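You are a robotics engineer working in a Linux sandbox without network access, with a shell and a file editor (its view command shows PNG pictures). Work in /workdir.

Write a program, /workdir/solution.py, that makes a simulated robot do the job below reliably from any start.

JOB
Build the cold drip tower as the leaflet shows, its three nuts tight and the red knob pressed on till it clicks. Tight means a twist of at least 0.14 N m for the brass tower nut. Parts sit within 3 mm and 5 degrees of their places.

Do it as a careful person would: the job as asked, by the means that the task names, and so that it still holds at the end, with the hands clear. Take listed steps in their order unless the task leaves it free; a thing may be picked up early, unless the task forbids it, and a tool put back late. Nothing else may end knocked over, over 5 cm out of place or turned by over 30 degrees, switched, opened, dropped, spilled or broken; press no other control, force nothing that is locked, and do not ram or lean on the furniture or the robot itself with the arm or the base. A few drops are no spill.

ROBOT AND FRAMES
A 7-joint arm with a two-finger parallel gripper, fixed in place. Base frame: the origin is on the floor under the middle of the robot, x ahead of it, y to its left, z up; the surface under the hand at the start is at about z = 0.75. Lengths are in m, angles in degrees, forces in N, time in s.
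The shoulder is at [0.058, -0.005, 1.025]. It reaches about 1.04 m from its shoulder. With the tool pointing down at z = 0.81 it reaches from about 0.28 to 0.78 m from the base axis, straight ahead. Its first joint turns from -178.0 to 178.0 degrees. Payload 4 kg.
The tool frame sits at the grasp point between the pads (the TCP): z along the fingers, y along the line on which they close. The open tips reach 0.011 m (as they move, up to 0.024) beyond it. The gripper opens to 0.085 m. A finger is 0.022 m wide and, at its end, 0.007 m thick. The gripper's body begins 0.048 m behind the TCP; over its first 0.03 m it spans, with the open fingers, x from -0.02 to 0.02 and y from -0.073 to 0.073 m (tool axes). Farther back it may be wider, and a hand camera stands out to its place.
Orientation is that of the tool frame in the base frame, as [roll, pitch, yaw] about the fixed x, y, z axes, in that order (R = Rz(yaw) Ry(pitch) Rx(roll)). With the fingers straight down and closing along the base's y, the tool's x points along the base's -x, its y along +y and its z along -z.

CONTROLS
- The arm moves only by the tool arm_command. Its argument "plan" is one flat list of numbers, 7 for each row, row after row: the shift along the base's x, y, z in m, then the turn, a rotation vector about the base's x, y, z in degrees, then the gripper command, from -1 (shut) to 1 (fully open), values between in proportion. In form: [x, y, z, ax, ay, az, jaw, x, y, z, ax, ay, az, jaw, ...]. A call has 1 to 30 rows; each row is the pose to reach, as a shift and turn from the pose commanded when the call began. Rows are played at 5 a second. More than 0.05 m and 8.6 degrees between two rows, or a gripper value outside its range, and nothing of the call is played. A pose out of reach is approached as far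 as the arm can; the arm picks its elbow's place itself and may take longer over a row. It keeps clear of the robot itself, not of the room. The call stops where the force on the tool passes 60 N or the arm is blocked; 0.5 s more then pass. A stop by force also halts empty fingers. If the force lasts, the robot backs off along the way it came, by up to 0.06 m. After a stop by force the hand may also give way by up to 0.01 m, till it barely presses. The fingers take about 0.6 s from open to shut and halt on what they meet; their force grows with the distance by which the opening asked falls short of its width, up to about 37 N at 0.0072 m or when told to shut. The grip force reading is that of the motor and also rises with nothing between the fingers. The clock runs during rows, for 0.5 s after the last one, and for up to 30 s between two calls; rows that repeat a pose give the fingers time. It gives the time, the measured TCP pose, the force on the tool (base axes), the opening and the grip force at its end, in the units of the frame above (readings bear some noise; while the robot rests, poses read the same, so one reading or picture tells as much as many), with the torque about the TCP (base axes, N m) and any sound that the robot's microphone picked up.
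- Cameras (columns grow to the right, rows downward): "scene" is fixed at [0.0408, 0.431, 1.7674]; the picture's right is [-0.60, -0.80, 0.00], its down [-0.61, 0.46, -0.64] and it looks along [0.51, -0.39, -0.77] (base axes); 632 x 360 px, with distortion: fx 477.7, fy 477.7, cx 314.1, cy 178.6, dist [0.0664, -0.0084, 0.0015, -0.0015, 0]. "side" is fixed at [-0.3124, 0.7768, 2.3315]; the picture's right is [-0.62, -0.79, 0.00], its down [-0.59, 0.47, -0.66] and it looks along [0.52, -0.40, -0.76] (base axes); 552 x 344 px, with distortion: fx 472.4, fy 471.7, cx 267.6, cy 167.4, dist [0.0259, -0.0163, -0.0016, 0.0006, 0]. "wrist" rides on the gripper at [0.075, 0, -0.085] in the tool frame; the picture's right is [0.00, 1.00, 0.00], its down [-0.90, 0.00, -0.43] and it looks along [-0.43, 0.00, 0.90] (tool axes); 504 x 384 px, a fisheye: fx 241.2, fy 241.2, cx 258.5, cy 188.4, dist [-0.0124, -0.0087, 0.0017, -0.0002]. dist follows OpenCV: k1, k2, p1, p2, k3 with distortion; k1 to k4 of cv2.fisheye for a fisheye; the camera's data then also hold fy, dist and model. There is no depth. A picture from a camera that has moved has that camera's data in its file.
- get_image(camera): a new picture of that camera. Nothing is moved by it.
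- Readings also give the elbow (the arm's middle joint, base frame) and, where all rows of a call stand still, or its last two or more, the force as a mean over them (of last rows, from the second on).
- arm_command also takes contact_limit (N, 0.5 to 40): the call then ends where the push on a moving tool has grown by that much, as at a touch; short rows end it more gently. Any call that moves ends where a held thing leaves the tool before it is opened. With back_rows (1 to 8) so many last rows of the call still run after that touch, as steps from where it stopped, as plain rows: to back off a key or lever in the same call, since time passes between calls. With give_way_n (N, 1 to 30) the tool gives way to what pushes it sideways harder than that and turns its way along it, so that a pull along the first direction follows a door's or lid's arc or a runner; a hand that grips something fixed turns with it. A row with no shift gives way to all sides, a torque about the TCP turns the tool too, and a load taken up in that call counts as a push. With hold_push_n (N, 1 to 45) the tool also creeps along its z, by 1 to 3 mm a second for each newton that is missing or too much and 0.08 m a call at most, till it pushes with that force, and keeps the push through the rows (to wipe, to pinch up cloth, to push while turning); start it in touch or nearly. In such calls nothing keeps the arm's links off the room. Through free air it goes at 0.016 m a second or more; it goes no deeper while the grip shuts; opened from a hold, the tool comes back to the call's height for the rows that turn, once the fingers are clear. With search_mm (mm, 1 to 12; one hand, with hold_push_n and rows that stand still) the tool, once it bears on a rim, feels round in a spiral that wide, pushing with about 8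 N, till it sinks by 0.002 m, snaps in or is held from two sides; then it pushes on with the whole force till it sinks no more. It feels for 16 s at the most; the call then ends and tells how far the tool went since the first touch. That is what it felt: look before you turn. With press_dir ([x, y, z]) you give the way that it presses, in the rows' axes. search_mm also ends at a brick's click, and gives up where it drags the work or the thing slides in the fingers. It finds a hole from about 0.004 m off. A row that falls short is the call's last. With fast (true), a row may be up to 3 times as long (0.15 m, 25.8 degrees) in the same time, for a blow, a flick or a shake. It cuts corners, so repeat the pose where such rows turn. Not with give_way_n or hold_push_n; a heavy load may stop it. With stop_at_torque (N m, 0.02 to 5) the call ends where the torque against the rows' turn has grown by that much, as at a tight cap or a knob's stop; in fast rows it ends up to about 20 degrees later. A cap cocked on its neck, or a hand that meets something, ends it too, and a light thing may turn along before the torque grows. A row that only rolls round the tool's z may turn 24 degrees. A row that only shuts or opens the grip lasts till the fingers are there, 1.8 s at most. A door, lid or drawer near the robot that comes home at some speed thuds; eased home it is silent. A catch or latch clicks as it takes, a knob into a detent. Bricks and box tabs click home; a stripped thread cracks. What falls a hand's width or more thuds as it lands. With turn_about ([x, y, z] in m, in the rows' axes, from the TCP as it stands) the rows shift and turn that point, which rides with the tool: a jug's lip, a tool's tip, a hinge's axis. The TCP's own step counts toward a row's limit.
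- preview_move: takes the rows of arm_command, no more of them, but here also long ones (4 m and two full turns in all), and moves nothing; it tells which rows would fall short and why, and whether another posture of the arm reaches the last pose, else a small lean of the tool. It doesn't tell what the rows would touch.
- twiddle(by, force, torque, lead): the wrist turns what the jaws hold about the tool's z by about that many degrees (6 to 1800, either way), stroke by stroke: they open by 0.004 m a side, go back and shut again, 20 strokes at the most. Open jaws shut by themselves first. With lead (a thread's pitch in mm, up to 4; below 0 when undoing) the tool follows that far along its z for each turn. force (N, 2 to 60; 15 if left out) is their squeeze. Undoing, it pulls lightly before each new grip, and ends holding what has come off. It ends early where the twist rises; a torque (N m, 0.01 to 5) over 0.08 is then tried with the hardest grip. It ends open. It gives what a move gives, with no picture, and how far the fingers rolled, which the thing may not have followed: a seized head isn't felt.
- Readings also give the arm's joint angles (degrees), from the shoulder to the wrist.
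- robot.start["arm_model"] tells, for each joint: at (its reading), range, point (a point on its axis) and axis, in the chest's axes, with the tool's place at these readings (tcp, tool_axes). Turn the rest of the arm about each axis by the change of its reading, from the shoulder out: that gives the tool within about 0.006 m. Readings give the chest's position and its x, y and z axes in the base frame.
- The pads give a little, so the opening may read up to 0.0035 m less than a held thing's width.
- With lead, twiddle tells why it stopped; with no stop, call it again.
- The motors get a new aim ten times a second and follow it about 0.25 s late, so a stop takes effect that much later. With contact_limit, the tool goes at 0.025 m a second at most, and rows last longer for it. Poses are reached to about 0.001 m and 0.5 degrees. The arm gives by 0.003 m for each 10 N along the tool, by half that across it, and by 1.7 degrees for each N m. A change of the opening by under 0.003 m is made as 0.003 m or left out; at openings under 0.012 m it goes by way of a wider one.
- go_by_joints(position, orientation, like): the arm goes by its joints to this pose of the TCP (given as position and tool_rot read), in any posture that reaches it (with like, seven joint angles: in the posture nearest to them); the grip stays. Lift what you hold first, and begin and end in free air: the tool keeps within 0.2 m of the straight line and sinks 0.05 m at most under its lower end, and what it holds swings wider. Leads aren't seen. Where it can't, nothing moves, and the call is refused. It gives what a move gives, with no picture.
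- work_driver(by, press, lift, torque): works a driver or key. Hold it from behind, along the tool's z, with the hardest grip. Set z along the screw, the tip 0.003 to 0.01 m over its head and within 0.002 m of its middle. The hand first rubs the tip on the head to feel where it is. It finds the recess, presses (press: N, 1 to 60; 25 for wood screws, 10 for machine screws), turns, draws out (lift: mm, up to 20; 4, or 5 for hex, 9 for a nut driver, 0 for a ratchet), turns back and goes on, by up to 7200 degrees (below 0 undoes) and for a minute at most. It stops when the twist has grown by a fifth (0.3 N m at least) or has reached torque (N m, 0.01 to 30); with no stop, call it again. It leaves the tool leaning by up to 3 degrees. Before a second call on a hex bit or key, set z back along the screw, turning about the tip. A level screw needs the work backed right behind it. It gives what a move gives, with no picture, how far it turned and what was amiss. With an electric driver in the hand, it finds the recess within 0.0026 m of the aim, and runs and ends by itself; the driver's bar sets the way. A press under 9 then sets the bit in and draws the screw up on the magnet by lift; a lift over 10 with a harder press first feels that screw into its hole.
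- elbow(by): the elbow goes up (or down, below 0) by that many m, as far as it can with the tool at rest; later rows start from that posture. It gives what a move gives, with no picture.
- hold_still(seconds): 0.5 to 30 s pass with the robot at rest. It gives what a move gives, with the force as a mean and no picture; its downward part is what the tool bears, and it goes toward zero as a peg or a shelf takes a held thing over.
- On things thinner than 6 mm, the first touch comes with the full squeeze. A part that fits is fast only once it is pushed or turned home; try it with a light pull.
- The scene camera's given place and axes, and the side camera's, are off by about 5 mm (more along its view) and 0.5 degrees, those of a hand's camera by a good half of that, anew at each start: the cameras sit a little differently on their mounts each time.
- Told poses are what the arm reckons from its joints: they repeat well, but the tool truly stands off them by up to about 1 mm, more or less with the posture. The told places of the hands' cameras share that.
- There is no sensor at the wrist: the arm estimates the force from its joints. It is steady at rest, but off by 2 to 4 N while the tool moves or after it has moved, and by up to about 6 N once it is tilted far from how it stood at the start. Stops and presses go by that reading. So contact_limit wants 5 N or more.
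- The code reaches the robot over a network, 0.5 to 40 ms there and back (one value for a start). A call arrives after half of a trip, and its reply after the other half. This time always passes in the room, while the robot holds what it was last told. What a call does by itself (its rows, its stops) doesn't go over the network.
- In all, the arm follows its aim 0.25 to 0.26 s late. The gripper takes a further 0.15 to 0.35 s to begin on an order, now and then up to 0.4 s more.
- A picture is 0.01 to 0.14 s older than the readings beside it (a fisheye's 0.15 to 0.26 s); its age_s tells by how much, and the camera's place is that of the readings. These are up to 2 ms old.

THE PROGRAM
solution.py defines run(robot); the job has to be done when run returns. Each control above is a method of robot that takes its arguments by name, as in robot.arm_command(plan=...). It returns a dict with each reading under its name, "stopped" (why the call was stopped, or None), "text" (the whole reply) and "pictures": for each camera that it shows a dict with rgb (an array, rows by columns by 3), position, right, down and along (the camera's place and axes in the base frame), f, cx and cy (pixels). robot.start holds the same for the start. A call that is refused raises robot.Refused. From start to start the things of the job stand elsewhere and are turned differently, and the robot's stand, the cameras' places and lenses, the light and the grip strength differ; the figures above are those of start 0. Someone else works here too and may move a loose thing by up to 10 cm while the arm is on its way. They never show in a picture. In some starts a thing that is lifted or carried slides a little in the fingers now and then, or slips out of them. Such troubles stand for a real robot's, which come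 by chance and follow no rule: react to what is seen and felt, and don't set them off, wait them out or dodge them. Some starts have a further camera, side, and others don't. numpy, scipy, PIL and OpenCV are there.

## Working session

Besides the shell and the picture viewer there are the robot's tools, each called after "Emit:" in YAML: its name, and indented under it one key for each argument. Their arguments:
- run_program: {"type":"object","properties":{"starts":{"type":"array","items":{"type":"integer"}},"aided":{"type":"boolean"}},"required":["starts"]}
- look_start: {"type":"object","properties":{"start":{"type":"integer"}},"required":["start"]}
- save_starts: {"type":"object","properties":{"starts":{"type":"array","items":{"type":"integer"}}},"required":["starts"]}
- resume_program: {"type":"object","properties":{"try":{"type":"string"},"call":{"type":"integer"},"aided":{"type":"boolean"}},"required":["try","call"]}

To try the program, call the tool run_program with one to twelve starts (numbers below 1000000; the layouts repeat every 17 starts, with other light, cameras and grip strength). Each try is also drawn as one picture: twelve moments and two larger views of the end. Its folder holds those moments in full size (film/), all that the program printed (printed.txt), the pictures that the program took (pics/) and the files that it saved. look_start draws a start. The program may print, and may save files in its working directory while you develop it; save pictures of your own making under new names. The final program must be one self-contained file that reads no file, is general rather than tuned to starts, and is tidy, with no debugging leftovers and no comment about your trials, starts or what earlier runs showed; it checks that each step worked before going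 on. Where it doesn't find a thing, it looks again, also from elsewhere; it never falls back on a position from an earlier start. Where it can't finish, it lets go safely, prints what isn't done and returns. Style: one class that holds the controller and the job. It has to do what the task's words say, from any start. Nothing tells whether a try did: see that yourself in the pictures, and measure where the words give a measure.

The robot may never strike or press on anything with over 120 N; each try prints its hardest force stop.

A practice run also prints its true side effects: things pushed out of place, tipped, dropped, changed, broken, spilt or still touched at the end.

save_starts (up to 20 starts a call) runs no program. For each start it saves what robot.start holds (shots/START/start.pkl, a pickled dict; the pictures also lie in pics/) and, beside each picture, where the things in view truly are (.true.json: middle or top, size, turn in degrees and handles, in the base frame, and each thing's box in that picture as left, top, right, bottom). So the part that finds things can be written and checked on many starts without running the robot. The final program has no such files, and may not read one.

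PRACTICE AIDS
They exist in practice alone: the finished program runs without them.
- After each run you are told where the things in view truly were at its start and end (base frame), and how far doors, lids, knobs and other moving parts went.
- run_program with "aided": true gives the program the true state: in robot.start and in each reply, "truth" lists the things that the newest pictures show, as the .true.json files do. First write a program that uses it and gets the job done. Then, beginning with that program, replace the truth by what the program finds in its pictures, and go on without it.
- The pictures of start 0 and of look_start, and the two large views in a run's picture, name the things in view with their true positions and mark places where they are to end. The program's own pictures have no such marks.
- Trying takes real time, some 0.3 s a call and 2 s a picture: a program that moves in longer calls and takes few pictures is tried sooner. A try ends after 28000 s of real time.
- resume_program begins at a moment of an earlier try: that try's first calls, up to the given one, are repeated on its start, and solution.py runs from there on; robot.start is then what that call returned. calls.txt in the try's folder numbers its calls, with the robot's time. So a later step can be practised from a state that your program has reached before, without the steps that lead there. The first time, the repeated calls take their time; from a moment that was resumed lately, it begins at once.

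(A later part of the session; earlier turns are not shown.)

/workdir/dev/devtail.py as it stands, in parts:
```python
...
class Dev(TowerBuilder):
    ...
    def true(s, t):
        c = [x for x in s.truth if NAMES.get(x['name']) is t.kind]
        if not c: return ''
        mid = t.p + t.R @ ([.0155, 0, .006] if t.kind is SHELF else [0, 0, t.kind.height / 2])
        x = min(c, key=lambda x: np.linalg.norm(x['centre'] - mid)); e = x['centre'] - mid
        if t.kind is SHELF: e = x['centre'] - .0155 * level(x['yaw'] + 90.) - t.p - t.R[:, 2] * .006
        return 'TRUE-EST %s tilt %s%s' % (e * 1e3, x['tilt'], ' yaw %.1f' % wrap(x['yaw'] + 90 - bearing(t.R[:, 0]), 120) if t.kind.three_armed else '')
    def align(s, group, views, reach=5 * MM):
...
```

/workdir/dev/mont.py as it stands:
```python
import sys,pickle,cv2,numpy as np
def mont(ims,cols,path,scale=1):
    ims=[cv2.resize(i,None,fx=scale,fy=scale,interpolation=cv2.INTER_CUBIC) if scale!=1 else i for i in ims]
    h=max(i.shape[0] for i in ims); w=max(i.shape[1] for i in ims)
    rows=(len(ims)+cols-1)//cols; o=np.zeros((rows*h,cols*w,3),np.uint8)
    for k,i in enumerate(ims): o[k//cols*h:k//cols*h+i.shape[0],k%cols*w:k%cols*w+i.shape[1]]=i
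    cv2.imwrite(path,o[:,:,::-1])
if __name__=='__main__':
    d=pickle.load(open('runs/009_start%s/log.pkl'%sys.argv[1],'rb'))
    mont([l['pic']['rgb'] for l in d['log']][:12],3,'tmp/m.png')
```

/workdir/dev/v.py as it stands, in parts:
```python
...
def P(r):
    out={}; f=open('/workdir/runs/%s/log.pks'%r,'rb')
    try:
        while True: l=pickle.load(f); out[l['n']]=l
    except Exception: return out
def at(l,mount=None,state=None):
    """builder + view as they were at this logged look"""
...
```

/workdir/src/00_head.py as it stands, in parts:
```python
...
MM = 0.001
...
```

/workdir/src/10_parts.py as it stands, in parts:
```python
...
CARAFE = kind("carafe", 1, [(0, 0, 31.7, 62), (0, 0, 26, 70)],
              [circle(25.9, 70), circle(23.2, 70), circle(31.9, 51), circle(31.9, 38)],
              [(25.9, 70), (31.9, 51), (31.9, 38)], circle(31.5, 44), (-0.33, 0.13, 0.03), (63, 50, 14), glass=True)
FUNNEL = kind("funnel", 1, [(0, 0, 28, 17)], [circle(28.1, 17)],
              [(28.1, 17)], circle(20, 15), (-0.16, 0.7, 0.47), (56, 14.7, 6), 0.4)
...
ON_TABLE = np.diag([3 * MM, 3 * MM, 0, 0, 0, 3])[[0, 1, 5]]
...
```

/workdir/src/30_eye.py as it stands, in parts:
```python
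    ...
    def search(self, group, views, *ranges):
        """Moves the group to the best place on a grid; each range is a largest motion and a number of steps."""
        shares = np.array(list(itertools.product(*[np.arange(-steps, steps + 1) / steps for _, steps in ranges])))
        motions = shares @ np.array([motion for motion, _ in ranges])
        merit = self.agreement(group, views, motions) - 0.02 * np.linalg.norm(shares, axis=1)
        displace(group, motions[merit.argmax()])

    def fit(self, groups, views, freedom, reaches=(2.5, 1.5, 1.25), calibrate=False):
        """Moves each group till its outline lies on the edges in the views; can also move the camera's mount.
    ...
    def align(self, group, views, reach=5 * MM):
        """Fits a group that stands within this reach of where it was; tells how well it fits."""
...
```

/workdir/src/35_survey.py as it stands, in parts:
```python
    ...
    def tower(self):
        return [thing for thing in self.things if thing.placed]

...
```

```bash
cd /workdir && cat > dev/t73.py <<'EOF'
exec(open('/workdir/dev/v.py').read())
for run in sys.argv[1:]:
    lg=P(run); out=[]
    for n,l in lg.items():
        if l['tag']!='inspect' or lg[n-1]['tag']=='inspect': continue
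        b,v=at(l); k=len(b.tower())
        if k>6: break
        b.align(b.tower(),[v],10*MM); b.fit([[b.base]],[v],ON_TABLE)
        t=[t for t in b.tower() if t.kind is (CARAFE if k==2 else FUNNEL)][0]; b.fit([[t]],[v],ON_TABLE,(1.5,1.25,1.25))
        out.append((t.p-b.base.p)[:2]*1e3)
    print(run,*np.round(out,1))
print([ (t['name'],t['size']) for t in lg[3]['truth']+lg[5]['truth'] if 'pillar' not in t['name']])
EOF
python3 dev/t73.py 039_start54 039_start102 039_start104 039_start64 040_start54 040_start102 040_start64 040_start10; sq() { sed -E 's/ +/ /g; s/TRUE-EST /e/g; s/ tilt 0//g; s/\[ /[/g; s/> stopped in row [0-9]*: //' | cut -c1-150; }; grep -B32 "#116 confirm base" runs/040_start10/dev.txt | sq
```

```text
039_start54 [ 0.3 -0.3] [-0.1 -1.1] [-0.1 -1.1] [-0.1 -1.1] [-0.3 -0.9]
039_start102 [-0.3 -0.1] [-0.4  0.8] [-0.1  0.6] [-0.5  0.7] [-0.7  0.7]
039_start104 [0.7 1.4] [0.9 1.5] [3.2 1.4] [3.3 1.5] [2.9 1.7]
039_start64 [-0.1  0.2] [0.1 0.6] [0.1 0.7] [0. 1.] [1.4 2.2]
040_start54 [ 0.8 -0.6] [ 0.2 -1.2] [ 0.1 -1.1] [ 0.1 -1.2] [-0.2 -2.3]
040_start102 [-0.4  0.3] [-0.3  0.5] [ 0.9 -0.6] [ 0.7 -0.5] [ 0.7 -0.1]
040_start64 [0.1 0.2] [0.7 0.9] [0.9 0.4] [2.  2.6] [0.5 0.4]
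040_start10 [ 0.9 -0.6] [ 0.6 -0.6] [ 0.5 -0.8] [ 0.6 -0.6] [ 1.1 -2.2]
[('tower base', [0.16, 0.16, 0.254]), ('ring shelf', [0.133, 0.119, 0.012]), ('ring shelf', [0.133, 0.119, 0.012]), ('banded carafe', [0.064, 0.062, 0.07]), ('carafe funnel', [0.056, 0.056, 0.017]), ('amber grounds glass', [0.056, 0.055, 0.062]), ('steel filter', [0.039, 0.039, 0.054]), ('spreader dish', [0.06, 0.06, 0.014]), ('blue water glass', [0.064, 0.062, 0.078]), ('valve needle', [0.013, 0.013, 0.1]), ('tower base', [0.16, 0.16, 0.254]), ('ring shelf', [0.133, 0.119, 0.012]), ('ring shelf', [0.133, 0.119, 0.012]), ('banded carafe', [0.064, 0.062, 0.07]), ('carafe funnel', [0.056, 0.056, 0.017]), ('amber grounds glass', [0.056, 0.055, 0.062]), ('steel filter', [0.039, 0.039, 0.054]), ('spreader dish', [0.06, 0.06, 0.014]), ('blue water glass', [0.064, 0.062, 0.078]), ('valve needle', [0.013, 0.013, 0.1])]
 851 #112 confirm pillar 1 agree 0.80 moved [-0.3 -0.1] -0.0 e[0.5 -0.9 0. ]
 855 gripped e[-0.1 -0.7 0. ] traced 46 grip-plan [-0.4 -0.1 -0.6]
 856 #114 lifted agree 0.75 e[0.3 -1. 0.3] tilt 1
 862 #115 sight agree 0.72 base agree 0.57 moved [-0.2 -0. ] off base [0. 0.] e[-0.9 -0.7 0. ] yaw 0.4
 862 in hand agree 0.62>0.64 moved [-0.1 -0. 0. ] turn(tool) [-0. -0. 0.] w18.1 e[0.1 -0.2 -0.2]
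 863 down to [-0.1 -0.2 130.8]
 866 TOUCH foot [473.5 -333.2 990. ] F [-0.8 -0.2 2.6] w18.1
 868 TOUCH foot [474. -333.8 989.6] F [-1. 0.1 1.6] w18.1
 868 HOP from [0.2 -0.1 111.6]
 870 TOUCH foot [474.8 -333.7 989.8] F [-1.4 -0.2 0.9] w18.1
 872 TOUCH foot [474. -333.4 989.9] F [0. -1.7 0.3] w18.1
 874 TOUCH foot [472.9 -334.3 990.1] F [0.8 -0.8 1.2] w18.1
 877 TOUCH foot [474.3 -333.4 990. ] F [-0.3 -3.2 0.3] w18.1
 879 TOUCH foot [472.7 -333.6 990.1] F [0.3 -0.8 1.8] w18.1
 881 TOUCH foot [473.9 -334.6 989.4] F [-1.1 -0.3 0.3] w18.1
 883 down to [2.6 -1.3 107.5]
 883 HOP True [2.6 -1.3 107.5]
 885 TOUCH foot [475.7 -334.3 967.3] F [-2.9 -3.3 -0.6] w18.1
 886 TOUCH foot [475. -333.7 958.2] F [-3.3 -2. -0.4] w17.8
 888 TOUCH foot [475.4 -333.7 952.3] F [-1.6 -2.8 -0.5] w17.8
 889 TOUCH foot [475.7 -333. 947.7] F [-3.7 -1.2 -3.3] w17.8
 890 TOUCH foot [476.6 -332.7 945.3] F [-3.2 -0.5 0.4] w16.6
 891 TOUCH foot [476.8 -332.5 940.5] F [-3.3 -0.4 -0.9] w16.6
 893 TOUCH foot [476.7 -332.4 924.5] F [-2.8 0.6 -1.1] w16.6
 894 TOUCH foot [477.2 -332.4 923.7] F [-2.9 2.5 -0.4] w16.6
 894 HOP from [3.4 1.3 45.7]
 895 down to [3.7 1.3 42.8]
 896 down to [3.8 1.2 40.3]
 896 HOP True [3.8 1.2 40.3]
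 898 TOUCH foot [478.3 -332.4 905.6] F [-5. 3.2 1.7] w16.6
 900 TOUCH foot [479. -332.4 877.7] F [-2.3 2.3 1. ] w16.6
 900 sink True off [5.3 1.3 -0.3] F [-2.3 2.3 1. ]
 907 #116 confirm base 13 agree 0.65 moved [1.7 2.9] -2.7 e[-0.6 -0.6 0. ] yaw 0.0
```

```bash
cd /workdir && cat > dev/t74.py <<'EOF'
import re,sys,glob,numpy as np
for run in sys.argv[1:]:
    print('==',run); on=False; out=[]
    for l in open('/workdir/runs/%s/dev.txt'%run):
        if ' PICK ' in l:
            if out: print('  ',' '.join(out))
            k=re.search(r'PICK ([a-z ]+) \[',l)[1]; on=k in('pillar','shelf'); out=[k[:3]] if on else []; hop=False
        if not on: continue
        te=re.search(r'TRUE-EST \[([^]]*)\]',l); te=np.array(te[1].split(),float)[:2] if te else np.zeros(2)
        if 'sight agree' in l: eb=te
        if 'in hand agree' in l: out.append('err%.1f'%np.hypot(*(te-eb)))
        if 'HOP from' in l: hop=True; nh=0
        elif 'HOP ' in l: hop=False; out.append('HOP%d%s'%(nh,'+' if 'True' in l else '-'))
        elif 'TOUCH' in l:
            if hop: nh+=1
            else: out.append('T%d'%float(re.search(r'(?:foot|tcp) \[([^]]*)\]',l)[1].split()[2]))
        if 'sink ' in l: out.append(re.sub(r'\s+',' ',l[l.index('off'):]).replace('[ ','[').strip())
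        if 'confirm base' in l: out.append('base'+re.sub(r'\s+',' ',re.search(r'moved (\[[^]]*\] \S+)',l)[1]))
    if out: print('  ',' '.join(out))
EOF
python3 dev/t74.py 039_start104 039_start64 040_start54 040_start102 039_start54 039_start102
```

```text
== 039_start104
   pil err1.3 T990 T990 HOP5+ T871 T843 T838 T828 T825 T820 T817 T811 T798 T794 T791 T787 T773 T770 T768 T766 off [0.8 -0.8 0.9] F [-0.5 -1. 4.1] base[ 0. -0.4] 0.0
   pil err1.0 T766 off [-0.4 -0.1 0.1] F [-0.2 -1.2 3.3] base[0.4 0.1] -0.1
   pil err1.1 T883 T855 T844 T837 T798 T791 T777 T766 off [0.3 0. 0.1] F [-0.3 -5.1 5.2] base[-1. 0.] -0.2
   she err0.3 off [0.2 -0.2 0.5] F [-0.4 -2.3 8.4] base[ 0.4 -0.1] -0.3
   pil err0.9 T989 off [0.5 -0.4 -0.3] F [-1.3 -2.9 6.2] base[ 0.4 -0.1] -0.2
   pil err1.2 T989 off [-0.9 -0.3 -0.5] F [-3.7 -2.1 7.2] base[-0.1 0.1] 0.2
   pil err0.9 T989 T989 HOP8+ T955 T940 T930 T897 T891 T880 T879 off [0.8 2.2 1.1] F [-6.5 -4.8 7.7] base[-1.6 0.4] -1.8
   she err0.9 T977 off [0.1 0.2 -0.4] F [0. -1.6 2.5] base[0.2 0.4] 0.3
== 039_start64
   pil err0.6 off [-0.1 -0.2 0.1] F [-0.8 -2. 3.6] base[-0.1 -0. ] -0.0
   pil err0.5 T766 off [-0.1 -0.4 0.1] F [1.5 -2.6 0.2] base[0.2 0.2] -0.4
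   pil err1.5 T989 T989 HOP12- err1.0 off [0.2 0.2 223.3] F [-1.5 -3.3 10.5] err0.9 T989 T989 HOP5+ T832 HOP0+ T812 T806 T765 off [-0.1 -1.8 -0.6] F [0.6 -0.6 -1.5] base[-0.5 -0.9] 0.6
   she err0.6 T865 off [0.4 0.1 -0.6] F [-0.6 -0.4 0.9] base[0.4 0.3] -0.4
== 040_start54
   pil err1.1 T989 off [0.1 -0.1 -0.1] F [-0.3 2.3 6.9] base[0.3 0.2] 0.3
   pil err0.4 off [0.8 -0.2 -0.5] F [1.6 0.5 6.1] base[ 0.1 -0.5] 0.1
   pil err0.9 T989 T989 HOP2+ T790 T784 T781 T765 off [-0.4 -0.2 -0.1] F [0.8 0.9 -0.1] base[0.6 0.1] -0.2
   she err1.4 T866 off [-0.1 0.5 0.5] F [0.4 1.4 0.3] base[ 0.4 -0.1] 0.2
   pil err0.8 off [0.4 0.2 -0.1] F [1.2 2.5 5.4] base[0. 0.2] -0.1
   pil err0.7 T877 off [0.5 -0.2 -0.4] F [-0.5 -0.1 2.7] base[-0.1 -0.3] -0.1
   pil err0.5 T877 off [0.5 0.7 -0.1] F [-0.7 0.1 1. ] base[ 0.3 -0. ] -0.1
   she err0.8 off [0.3 -0.6 0.1] F [-2.2 1.5 5.5] base[ 0.2 -0.1] -0.4
== 040_start102
   pil err0.6 T825 T765 off [-0.4 0.5 -0.8] F [-3.2 1. 0.9] base[-0.2 -0.1] -0.1
   pil err0.7 T766 off [-0.1 -0.3 0. ] F [0.9 0.9 2.4] base[0.3 0.2] -0.2
   pil err0.2 off [0.3 -0.2 -0.2] F [0.7 0.5 4.8] base[0.2 0.1] 0.3
   she base[ 0.1 -0.1] -0.2 base[-0. -0.1] -0.1
   she err0.3 off [0.3 0. 0. ] F [-1.4 0.1 5.1] base[0.1 0. ] -0.2
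   pil err0.4 T988 off [-0.3 -0.1 -1.4] F [0.7 1.6 5. ] base[-0. -0.] -0.1
   pil err0.8 T989 T878 off [-0.5 -0.2 0. ] F [1.1 0.6 0.8] base[-0.5 0. ] 0.1
   pil err0.9 T990 T990 HOP4+ off [-1. 0.1 -0.2] F [-0.2 1.1 7.1] base[-0.3 0.1] -0.3
   she err0.7 T750 off [0.6 0.8 0.5] F [1.2 0.8 -0.5]
   she err0.4 off [0. -0.3 -1.1] F [-0.7 0.3 4.7] base[ 0.3 -0.1] 0.4
== 039_start54
   pil err0.4 off [-0.1 -0.6 -0.1] F [-0.2 1.3 5.7] base[-0.1 -0.5] -0.1
   pil err0.5 T989 T765 off [0.3 0.1 -0.3] F [1.2 0.3 -0.1] base[ 0.2 -0.4] -0.1
   pil err0.3 off [0.2 -0.6 -0.1] F [0.7 0.5 5.1] base[0.3 0.1] -0.2
   she base[0. 0.1] 0.0 base[-0.2 0.1] -0.1
   she err1.3 T990 T989 HOP3+ T866 off [-0.8 0.7 0.1] F [0.5 1.1 2.1] base[-0.1 0.1] 0.2
   pil err1.3 T989 off [0. 0.3 -0.1] F [-2.2 3. 6.7] base[ 0.1 -0.2] 0.2
   pil err1.2 off [0.1 0.2 -0.2] F [-1.4 1. 5.9] base[-0. -0.2] 0.2
   pil err0.7 T989 T877 off [-0.4 0.6 -0.2] F [-0.2 0.8 0.9] base[0.2 0.5] -0.2
   she err0.6 off [-0.4 -0.4 0.4] F [-3.2 2.2 6.3] base[ 0.1 -0.2] -0.0
== 039_start102
   pil err1.2 off [-0.3 -0.1 -0.7] F [-2.1 -0.6 4.2] base[-0.5 0.2] -0.1
   pil err0.5 T765 off [0.3 -0.4 -0.5] F [2.6 0.9 2.4] base[0.1 0.6] -0.5
   pil err0.5 T989 T765 off [0.4 -0.3 -0.4] F [1.6 1.2 3.6] base[0.1 0.4] 0.1
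   she err1.0 off [0.4 -0.5 0.2] F [-1.6 0.4 4.8] base[-0. -0.3] -0.0
   pil err1.1 T989 off [0.2 -0.3 -0.1] F [-1.4 1.8 6.1] base[-0.3 -0. ] -0.1
   pil err1.2 T1004 T1004 HOP1+ T989 off [-0.5 -1.2 0.1] F [-1.6 1.1 6. ] base[-0.4 -0.2] -0.1
   pil err0.7 T990 T990 HOP5+ T877 off [0.2 -0.6 -0.3] F [0.3 1.6 1.9] base[-0.5 -0.5] 0.3
   she err0.8 T750 off [0.2 0.9 0.4] F [1.6 0.7 0.5]
   she err1.6 T995 T979 T979 off [-0.6 -0.7 0.9] F [-4.3 -1.6 7.4] base[-0.6 -0.5] 0.1
```

```bash
cd /workdir && cat > dev/t75.py <<'EOF'
import re,sys,glob,numpy as np
np.set_printoptions(suppress=True,precision=1)
V=lambda s:np.array(s.split(),float); N=0; H=0
for f in sorted(glob.glob('/workdir/runs/0[234]*/dev.txt')):
    run=f.split('/')[-2]
    if run<'026': continue
    on=False
    for l in open(f):
        if ' PICK ' in l: on='PICK pillar' in l; T=[]; hop=False; hops=''; eb=None
        if not on: continue
        te=re.search(r'TRUE-EST \[([^]]*)\]',l); te=V(te[1])[:2] if te else np.zeros(2)
        if 'sight agree' in l: eb=te
        if 'in hand agree' in l: eh=te
        if 'HOP from' in l: hop=True; nh=0
        elif 'HOP ' in l: hop=False; hops+='H%d'%nh
        m=re.search(r'TOUCH foot \[([^]]*)\] F \[([^]]*)\]',l)
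        if m and hop: nh+=1
        if m and not hop: T.append((V(m[1]),V(m[2]))); prev=True
        elif 'sink True' in l and eb is not None:
            N+=1; H+=bool(hops)
            mid=[t for t in T[:-1] if t[0][2]<980]
            if mid and prev:
                goal=T[-1][0][:2]-V(re.search(r'off \[([^]]*)\]',l)[1])[:2]
                mis=np.mean([t[0][:2] for t in mid],0)-goal+eh-eb; F=np.mean([t[1][:2] for t in mid],0)
                print(run,hops,'n',len(mid),'z0 %.0f'%mid[0][0][2],'mismatch',mis,'F',F,'F0',mid[0][1][:2],'cos %.2f'%(-mis@F/np.hypot(*mis)/np.hypot(*F)))
        else: prev=False
print(N,H)
EOF
python3 dev/t75.py
```

```text
026_start40  n 13 z0 895 mismatch [0.8 0. ] F [ 1.  -0.2] F0 [-1.2  0.8] cos -0.98
026_start41  n 9 z0 853 mismatch [-0.6 -0.3] F [-1.6  0.1] F0 [-0.3  1.5] cos -0.84
026_start43  n 1 z0 768 mismatch [-0.7 -1.2] F [-2.7 -5. ] F0 [-2.7 -5. ] cos -1.00
026_start63  n 2 z0 933 mismatch [ 5.9 17.2] F [0.8 2.2] F0 [0.2 2.7] cos -1.00
027_start28 H2 n 2 z0 814 mismatch [-1.  -1.2] F [-0.8 -0.6] F0 [-0.8  0. ] cos -0.97
027_start28 H0 n 2 z0 901 mismatch [ 0.4 -1.3] F [-2.8 -3.4] F0 [-3.  -2.9] cos -0.51
027_start33 H12H17H9 n 9 z0 966 mismatch [-2.3  3.1] F [0.4 0.7] F0 [1.9 0.8] cos -0.46
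027_start38  n 5 z0 899 mismatch [-0.7  0.9] F [-2.1  0.2] F0 [-0.7 -1.3] cos -0.67
030_start62 H1 n 1 z0 849 mismatch [-0.2 -0. ] F [ 3.4 -3.6] F0 [ 3.4 -3.6] cos 0.69
030_start64 H3H3H0 n 16 z0 918 mismatch [1.8 0.9] F [ 3.1 -4.4] F0 [ 2.2 -4.4] cos -0.13
034_start10 H2 n 1 z0 822 mismatch [-0.5 -1.1] F [1.4 1.6] F0 [1.4 1.6] cos 0.96
036_start14 H1 n 3 z0 930 mismatch [1.1 0.3] F [-3.2  1.4] F0 [-3.9 -1.8] cos 0.81
036_start3  n 1 z0 902 mismatch [ 0.6 -1.2] F [-0.9  0.6] F0 [-0.9  0.6] cos 0.87
036_start3  n 1 z0 912 mismatch [ 0.6 -0.3] F [-0.1  0.4] F0 [-0.1  0.4] cos 0.65
037_start70  n 1 z0 861 mismatch [0.3 0.1] F [0.  1.2] F0 [0.  1.2] cos -0.32
039_start104 H5 n 15 z0 871 mismatch [-1.1 -1. ] F [-2.1  0.4] F0 [2.1 1. ] cos -0.62
039_start104  n 7 z0 884 mismatch [-0.9  0.6] F [-0.9 -4.7] F0 [ 0.9 -4.8] cos 0.42
039_start64 H12H5H0 n 3 z0 832 mismatch [ 0.2 -1.1] F [-1.7 -0.1] F0 [-0.4 -0.1] cos 0.15
040_start10  n 7 z0 875 mismatch [ 0.9 -0.2] F [-1.1  1.9] F0 [-1.   0.6] cos 0.71
040_start10 H6H0 n 9 z0 967 mismatch [3.7 1.2] F [-3.2 -0.4] F0 [-2.9 -3.3] cos 0.98
040_start102  n 1 z0 825 mismatch [-0.9  0.2] F [-0.8  0.9] F0 [-0.8  0.9] cos -0.81
040_start54 H2 n 3 z0 790 mismatch [-0.2 -0.6] F [0.7 2.6] F0 [0.1 2.8] cos 1.00
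185 41
```

```bash
cd /workdir && ls && cat build.sh && wc -l src/*.py && ls dev | tr '\n' ' ' && ls old
```

```text
__pycache__
build.sh
dev
exp
mk.sh
old
pics
runs
shots
solution.py
src
start0
tmp
#!/bin/sh
# ./build.sh -> final program; ./build.sh dev -> with logging subclass
cd /workdir && cat src/*.py > solution.py && [ -n "$1" ] && cat dev/devtail.py >> solution.py
python3 -c "import ast;ast.parse(open('/workdir/solution.py').read())" && wc -l /workdir/solution.py
  111 src/00_head.py
  150 src/05_picture.py
  210 src/10_parts.py
  249 src/20_arm.py
  267 src/30_eye.py
  122 src/35_survey.py
  142 src/36_fallen.py
  136 src/40_plan.py
  375 src/50_job.py
 1762 total
__pycache__ ba.py brief.sh cam.py crop.py devtail.py ed.py ends.py hand.py ikchk.py kin.py lib.py mont.py odd.py ortho.py rec.py rec.sh rz.py sinks.py slides.py t1.py t10.py t11.py t12.py t13.py t14.py t15.py t16.py t17.py t18.py t19.py t2.py t20.py t21.py t22.py t23.py t24.py t25.py t26.py t27.py t28.py t29.py t3.py t30.py t31.py t32.py t33.py t34.py t35.py t36.py t37.py t38.py t39.py t4.py t40.py t41.py t42.py t43.py t5.py t50.py t51.py t52.py t53.py t54.py t55.py t56.py t57.py t58.py t59.py t6.py t60.py t61.py t62.py t63.py t64.py t65.py t66.py t67.py t68.py t7.py t70.py t71.py t72.py t73.py t74.py t75.py t8.py t9.py top.py v.py src_030
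src_034
src_037
```

```bash
cd /workdir && cat dev/devtail.py
```

```text
import pickle, time, traceback
FULL = False
LAY = []; FLIP = True
STRESS = 0; OVER = ['filter']
DROPS, MORE = [], 0
np.set_printoptions(suppress=True, linewidth=200, precision=1)
NAMES = {'tower base': BASE, 'wooden pillar': PILLAR, 'ring shelf': SHELF, 'banded carafe': CARAFE, 'carafe funnel': FUNNEL, 'amber grounds glass': AMBER,
         'steel filter': FILTER, 'spreader dish': DISH, 'blue water glass': BLUE, 'valve needle': NEEDLE, 'wooden lid': LID}


class Spy:
    def __init__(s, robot): s.r = robot; s.start = robot.start; s.Refused = robot.Refused; s.last = None; s.n = 0
    def __getattr__(s, name):
        def call(**k):
            s.last = getattr(s.r, name)(**k); s.n += 1; return s.last
        return call


class Dev(TowerBuilder):
    def __init__(s, robot):
        super().__init__(Spy(robot)); s.file = open('log.pks', 'wb'); s.out = open('dev.txt', 'w'); s.looks = 0; s.tag = ''; s.t0 = time.time(); s.truth = []; s.known = set(robot.start);  s.rng = np.random.default_rng(int(abs(robot.start['position'][0]) * 1e4))
        s.drops = list(DROPS) + list(s.rng.choice(['shelf', 'shelf', 'pillar', 'filter', 'dish', 'lid', 'knob', 'funnel', 'needle', 'carafe', 'amber glass', 'blue glass'], MORE, replace=False))
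    def say(s, *a): print("%4.0f" % s.now["clock"], *[str(x).replace("the force on the tool changed by as much as was asked; the commanded pose now lies on the row's line, as far along as the tool got", "TOUCH") for x in a], file=s.out, flush=True)
    def take(s, reply):
        super().take(reply)
        extra = [l for l in reply['text'].split('\n') if l.split(':')[0] not in s.known and not l.startswith(("joints allow", "strokes", "mean force"))]
        extra = [l for l in extra if not l.startswith('stops so far')]
        if 'heard' in reply['text']: extra.append(repr(reply.get('heard')))
        if extra: s.say('      >', ' | '.join(extra).replace('; the commanded pose is now the measured one', '')[:260], 'foot' if s.held else 'tcp', (s.held.p if s.held else s.p) * 1e3, 'F', s.force, 'w%.1f' % (s.width * 1e3))
    def state(s):
        return [(t.kind.name, t.p.copy(), t.R.copy(), t.placed, t is s.held) for t in s.things]
    def look(s):
        v = super().look(); r = s.robot.last; s.truth = r.get('truth') or []; s.looks += 1
        pickle.dump(dict(n=s.looks, tag=s.tag, q=s.now['joint angles'], position=s.now['position'], tool_rot=s.now['tool_rot'], opening=s.now['opening'], pic=r['pictures']['wrist'],
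                         truth=s.truth, things=s.state(), mount=s.mount.copy(), grip=s.grip and (s.grip.p, s.grip.R), traced=s.traced, clock=s.now['clock']), s.file); s.file.flush()
        s.view = v; return v
    def true(s, t):
        c = [x for x in s.truth if NAMES.get(x['name']) is t.kind]
        if not c: return ''
        mid = t.p + t.R @ ([.0155, 0, .006] if t.kind is SHELF else [0, 0, t.kind.height / 2])
        x = min(c, key=lambda x: np.linalg.norm(x['centre'] - mid)); e = x['centre'] - mid
        if t.kind is SHELF: e = x['centre'] - .0155 * level(x['yaw'] + 90.) - t.p - t.R[:, 2] * .006
        return 'TRUE-EST %s tilt %s%s' % (e * 1e3, x['tilt'], ' yaw %.1f' % wrap(x['yaw'] + 90 - bearing(t.R[:, 0]), 120) if t.kind.three_armed else '')
    def align(s, group, views, reach=5 * MM):
        p, R = group[0].p, group[0].R; a = super().align(group, views, reach); t = group[0]
        s.say('   #%d confirm' % s.looks, t.kind.name, len(group), 'agree %.2f' % a, 'moved', (t.p - p)[:2] * 1e3, '%.1f' % turn_between(R, t.R)[2], s.true(t)); return a
    def bear_down(s, **k):
        p = s.p; super().bear_down(**k); s.say('      BEAR', 'search' if k else '', (s.p - p) * 1e3, 'foot %.1f' % (s.held.p[2] * 1e3), 'F', s.force)
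    def find_in_hand(s, view):
        t = s.held; p, R = t.p, t.R; a = s.agreement([t], [view])[0]; super().find_in_hand(view)
        s.say('      in hand agree %.2f>%.2f' % (a, s.agreement([t], [view])[0]), 'moved', (t.p - p) * 1e3, 'turn(tool)', turn_between(R, t.R) @ s.R, 'w%.1f' % (s.width * 1e3), s.true(t))
    def survey(s):
        s.tag = 'survey'; s.say('SURVEY from #%d' % (s.looks + 1))
        try: super().survey()
        except RuntimeError as e: s.say('MISHAP in survey', e); raise
        s.say('   mount', np.round(s.mount * [1e3, 1e3, 1e3, 10, 10, 10], 1), 'base %.3f' % span(s.base.p - s.shoulder), ' '.join('%s %.2f' % (t.kind.name[:4], t.merit) for t in s.things if not t.placed and t is not s.rack))
    def pick(s, thing, station):
        s.tag = 'pick'; s.say('PICK', thing.kind.name, thing.p[:2] * 1e3, 'lean %.0f gap %.1f' % (np.degrees(np.arctan2(station.R[2, 0], -station.R[2, 2])), station.gap * 1e3), np.degrees(station.q).round(), 'real %.0f call %d' % (time.time() - s.t0, s.robot.n))
        super().pick(thing, station); s.tag = 'held'; s.say('      gripped', s.true(thing.home and Record(kind=thing.kind, p=thing.home.p, R=thing.R)), 'traced', len(s.traced), 'grip-plan', (s.grip.p - station.grip.p) * 1e3)
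        s.tag = 'lifted'; v = s.look(); s.tag = 'held'; s.say('      #%d lifted agree %.2f' % (s.looks, s.agreement([thing], [v])[0]), s.true(thing))
    def inspect(s, part):
        s.tag = 'inspect'; super().inspect(part)
    def descend(s, goal, lowest):
        super().descend(goal, lowest)
        if not s.now['stopped']: s.say('      down to', (s.held.p - goal.p) * 1e3)
    def centre(s, goal):
        s.track = [(s.held.p - at_height(s.base.p, goal.p[2])) * 1e3]; super().centre(goal); s.say('   CENTRE', s.held.kind.name, *s.track, 'F', s.force); s.track = None
        v = s.look(); b = Record(**vars(s.base)); g = [Record(**vars(t)) for t in s.tower()]; s.fit([g], [v], ON_TABLE / 6, (1.5, 1.25))
        s.say('   CENTRED held', s.true(s.held), 'base', s.true(s.base), 'resight', (g[0].p - b.p)[:2] * 1e3)
    def shift(s, *a, **k):
        ok = super().shift(*a, **k)
        if getattr(s, 'track', None): s.track.append((s.held.p - at_height(s.base.p, s.held.p[2] * 0)) * 1e3 - UP * (STEPS[len(s.tower()) - 1].seat * 1e3))
        return ok
    def draw_out(s, goal):
        ok = super().draw_out(goal); s.say('   NOTE draw_out', ok); return ok
    def sight_tower(s, view, support):
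        if s.held.kind.name in OVER:
            OVER.remove(s.held.kind.name); s.say('DROP', s.held.kind.name, s.held.p * 1e3); s.set_jaws(s.width + 0.012); s.rest(); s.set_jaws(0); raise RuntimeError('dropped on purpose')
        p = support.p; super().sight_tower(view, support)
        s.say('   #%d sight agree %.2f' % (s.looks, s.agreement(s.tower(), [view])[0]), support.kind.name, 'agree %.2f' % s.agreement([support], [view])[0], 'moved', (support.p - p)[:2] * 1e3, 'off base', (support.p - s.base.p)[:2] * 1e3, s.true(support))
    def hop(s, goal):
        s.say('      HOP from', (s.held.p - goal.p) * 1e3); ok = super().hop(goal); s.say('      HOP', ok, (s.held.p - goal.p) * 1e3); return ok
    def find_fallen(s, overview):
        s.tag = 'fallen'; d = s.upset; s.say('   FALLEN', d and (d.kind.name, (d.p * 1e3).round()), 'from #%d' % (s.looks + 1))
        raw = lambda x: np.uint8(np.clip(np.exp(x) - 12, 0, 255).round())
        pickle.dump(dict(n=s.looks, overview=raw(overview), first=raw(s.first.overview), bare=np.packbits(s.first.bare), before=[raw(x) for x in s.before], top=np.packbits(s.top), shape=s.top.shape, things=s.state(), stray=[t.stray for t in s.things],
                         dropped=d and (d.kind.name, d.p, d.R), scene={k: v for k, v in s.robot.start['pictures']['scene'].items() if k != 'rgb'}, mount=s.mount, first_things=[(t.kind.name, t.p, t.R) for t in s.first.things], firsts=len(s.first.views)), open('fallen%d.pkl' % s.looks, 'wb'))
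        super().find_fallen(overview)
    def look_in_seat(s, fallen):
        n = len(s.tower()); super().look_in_seat(fallen); s.say('   NOTE in seat', len(s.tower()) > n, s.things[-1].merit)
    def changed_places(s, overview):
        c = super().changed_places(overview); s.say('      changed', *[x[:2] * 1e3 for x in c]); return c
    def readings(s, part, spot, views):
        t0 = time.process_time(); r = list(super().readings(part, spot, views))
        s.say('      readings', part.name, '%.0fs' % (time.process_time() - t0), *['| %.2f t%.0f h%.0f %s' % (t.merit, tilt_of(t), bearing(t.R[:, 2]), (middle_of(t) * 1e3).round()) for t in r]); return r
    def look_for(s, parts, spot):
        s.say('   LOOKFOR', [p.name for p in parts], spot[:2] * 1e3, 'from #%d' % (s.looks + 1)); n = len(s.things); u = super().look_for(parts, spot); t = (s.things + u)[-1]
        if len(s.things + u) > n: s.say('   FALLEN found', t.kind.name, 'merit %.2f' % t.merit, 'yaw %.0f' % bearing(t.R[:, 2]), middle_of(t) * 1e3, 'tilt %.1f' % tilt_of(t), s.true(t))
        return u
    def restage(s, thing, keep_clear=()):
        s.say('   NOTE restage', thing.kind.name, 'tilt %.0f' % tilt_of(thing)); ok = super().restage(thing, keep_clear); s.say('   NOTE restaged', ok, 'tilt %.0f' % tilt_of(thing), thing.p * 1e3); return ok
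    def follow(s, route, spheres, columns):
        if s.held and s.held.kind.name in s.drops:
            s.drops.remove(s.held.kind.name); path = s.filled_in(route, 0.01); k = max(int(len(path) * s.rng.uniform(0.05, 0.6)), 12)
            super().follow(list(path[:k]), spheres, columns); s.say('DROP', s.held.kind.name, s.held.p * 1e3)
            s.set_jaws(s.width + 0.012); s.rest(); s.set_jaws(0); raise RuntimeError('dropped on purpose')
        super().follow(route, spheres, columns)
    def line_up(s, goal, height, *a):
        if STRESS and goal.support is not None and not hasattr(goal, 'err'):
            goal.err = STRESS * MM * level(s.rng.uniform(0, 360)); goal.p = goal.p + goal.err; s.say('      stress', goal.err @ s.R * 1e3)
        super().line_up(goal, height, *a)
    def tighten(s):
        if FULL: super().tighten(); s.say('   NUT', s.now['stopped'], s.now['fingers rolled'], s.faults)
    def sink(s, goal):
        ok = super().sink(goal); s.say('   sink', ok, 'off', (s.held.p - goal.p) * 1e3, 'F', s.force); return ok
    def let_go(s, goal):
        s.tag = 'after'; goal.p = goal.p - getattr(goal, 'err', 0); return super().let_go(goal)
    def drag(s, haul, station):
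        s.tag = 'drag'; s.say('DRAG', haul.shift * 1e3, 'gap %.1f' % (station.gap * 1e3), 'off %.0f' % wrap(bearing(station.R[:, 1]) - bearing(haul.shift), 180), np.degrees(station.q).round()); super().drag(haul, station)
    def go_by_joints(s, q):
        q0 = s.q; ok = super().go_by_joints(q); s.say('      by joints', ok, np.degrees(q - q0).round()); return ok
    def next_job(s):
        try: super().next_job()
        except RuntimeError as e: s.say('MISHAP', e); raise
    def free_hand(s):
        try: super().free_hand()
        except RuntimeError as e: s.say('MISHAP in recovery', e); raise


def lay(d):
    """drop parts from carrying height over the table, recover them"""
    d.survey()
    for part in LAY:
        failures, dropped = 0, False
        while failures < 4:
            try:
                if failures: d.free_hand(); d.survey()
                if not dropped:
                    things = [t for t in d.loose(part) if not lies(t)]
                    if not things: break
                    t = things[d.rng.integers(len(things))]
                    if FLIP:
                        for _ in range(40):
                            s0 = d.spots_for(t, [(*(d.base.p + d.rng.normal(0, .25, 3))[:2], .08, 0) for _ in range(5)])[0]
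                            r = resting(part, s0.p, TABLE, 115, d.rng.uniform(0, 360)); spot = d.spot_for(part, r.p, r.R, 4 * MM)
                            part.holds, keep = np.array([part.height + k * MM for k in (-3, -1, 1)]), part.holds
                            choice = d.choose([t], grips_from_side(t, spot), spot); part.holds = keep
                            if choice: break
                        if not choice: d.say('NOTE cannot take', part.name); break
                        d.pick(*choice); dropped = True; d.carry(spot); d.sink(spot); d.say('DROP', part.name, d.held.p * 1e3, 'tilt %.0f' % tilt_of(d.held))
                        th = d.let_go(spot); d.forget(th); d.upset = th; raise RuntimeError('dropped on purpose')
                    for _ in range(20):
                        spot = d.spots_for(t, [(*(d.base.p + d.rng.normal(0, .25, 3))[:2], .08, 0) for _ in range(5)])[0]
                        choice = d.choose_move(t, spot)
                        if choice: break
                    if not choice: d.say('NOTE cannot take', part.name); break
                    d.pick(*choice); dropped = True; d.shift(UP * d.rng.uniform(0.04, 0.12))
                    d.travel(d.stations(part, place(spot.p, spot.R, 0.13), [d.grip], PLACE_SPARE, d.columns())[0].q)
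                    d.shift(np.zeros(3), d.R @ [d.rng.uniform(-25, 25), -d.rng.uniform(25, 55), 0]); d.say('DROP', part.name, d.held.p * 1e3, 'tilt %.0f' % tilt_of(d.held))
                    d.set_jaws(d.width + 0.012); d.rest(); d.set_jaws(0); raise RuntimeError('dropped on purpose')
                d.stand_up(part)
                d.say('NOTE recovered', part.name, [round(tilt_of(t)) for t in d.loose(part)]); break
            except RuntimeError as e:
                d.say('MISHAP', e); failures += 1
        else:
            d.upset = None; d.give_up()


def run(robot):
    d = Dev(robot)
    try: lay(d) if LAY else d.work()
    except Exception: d.say(traceback.format_exc()); print(traceback.format_exc()[-600:])
    d.say('END real %.0f' % (time.time() - d.t0))
```

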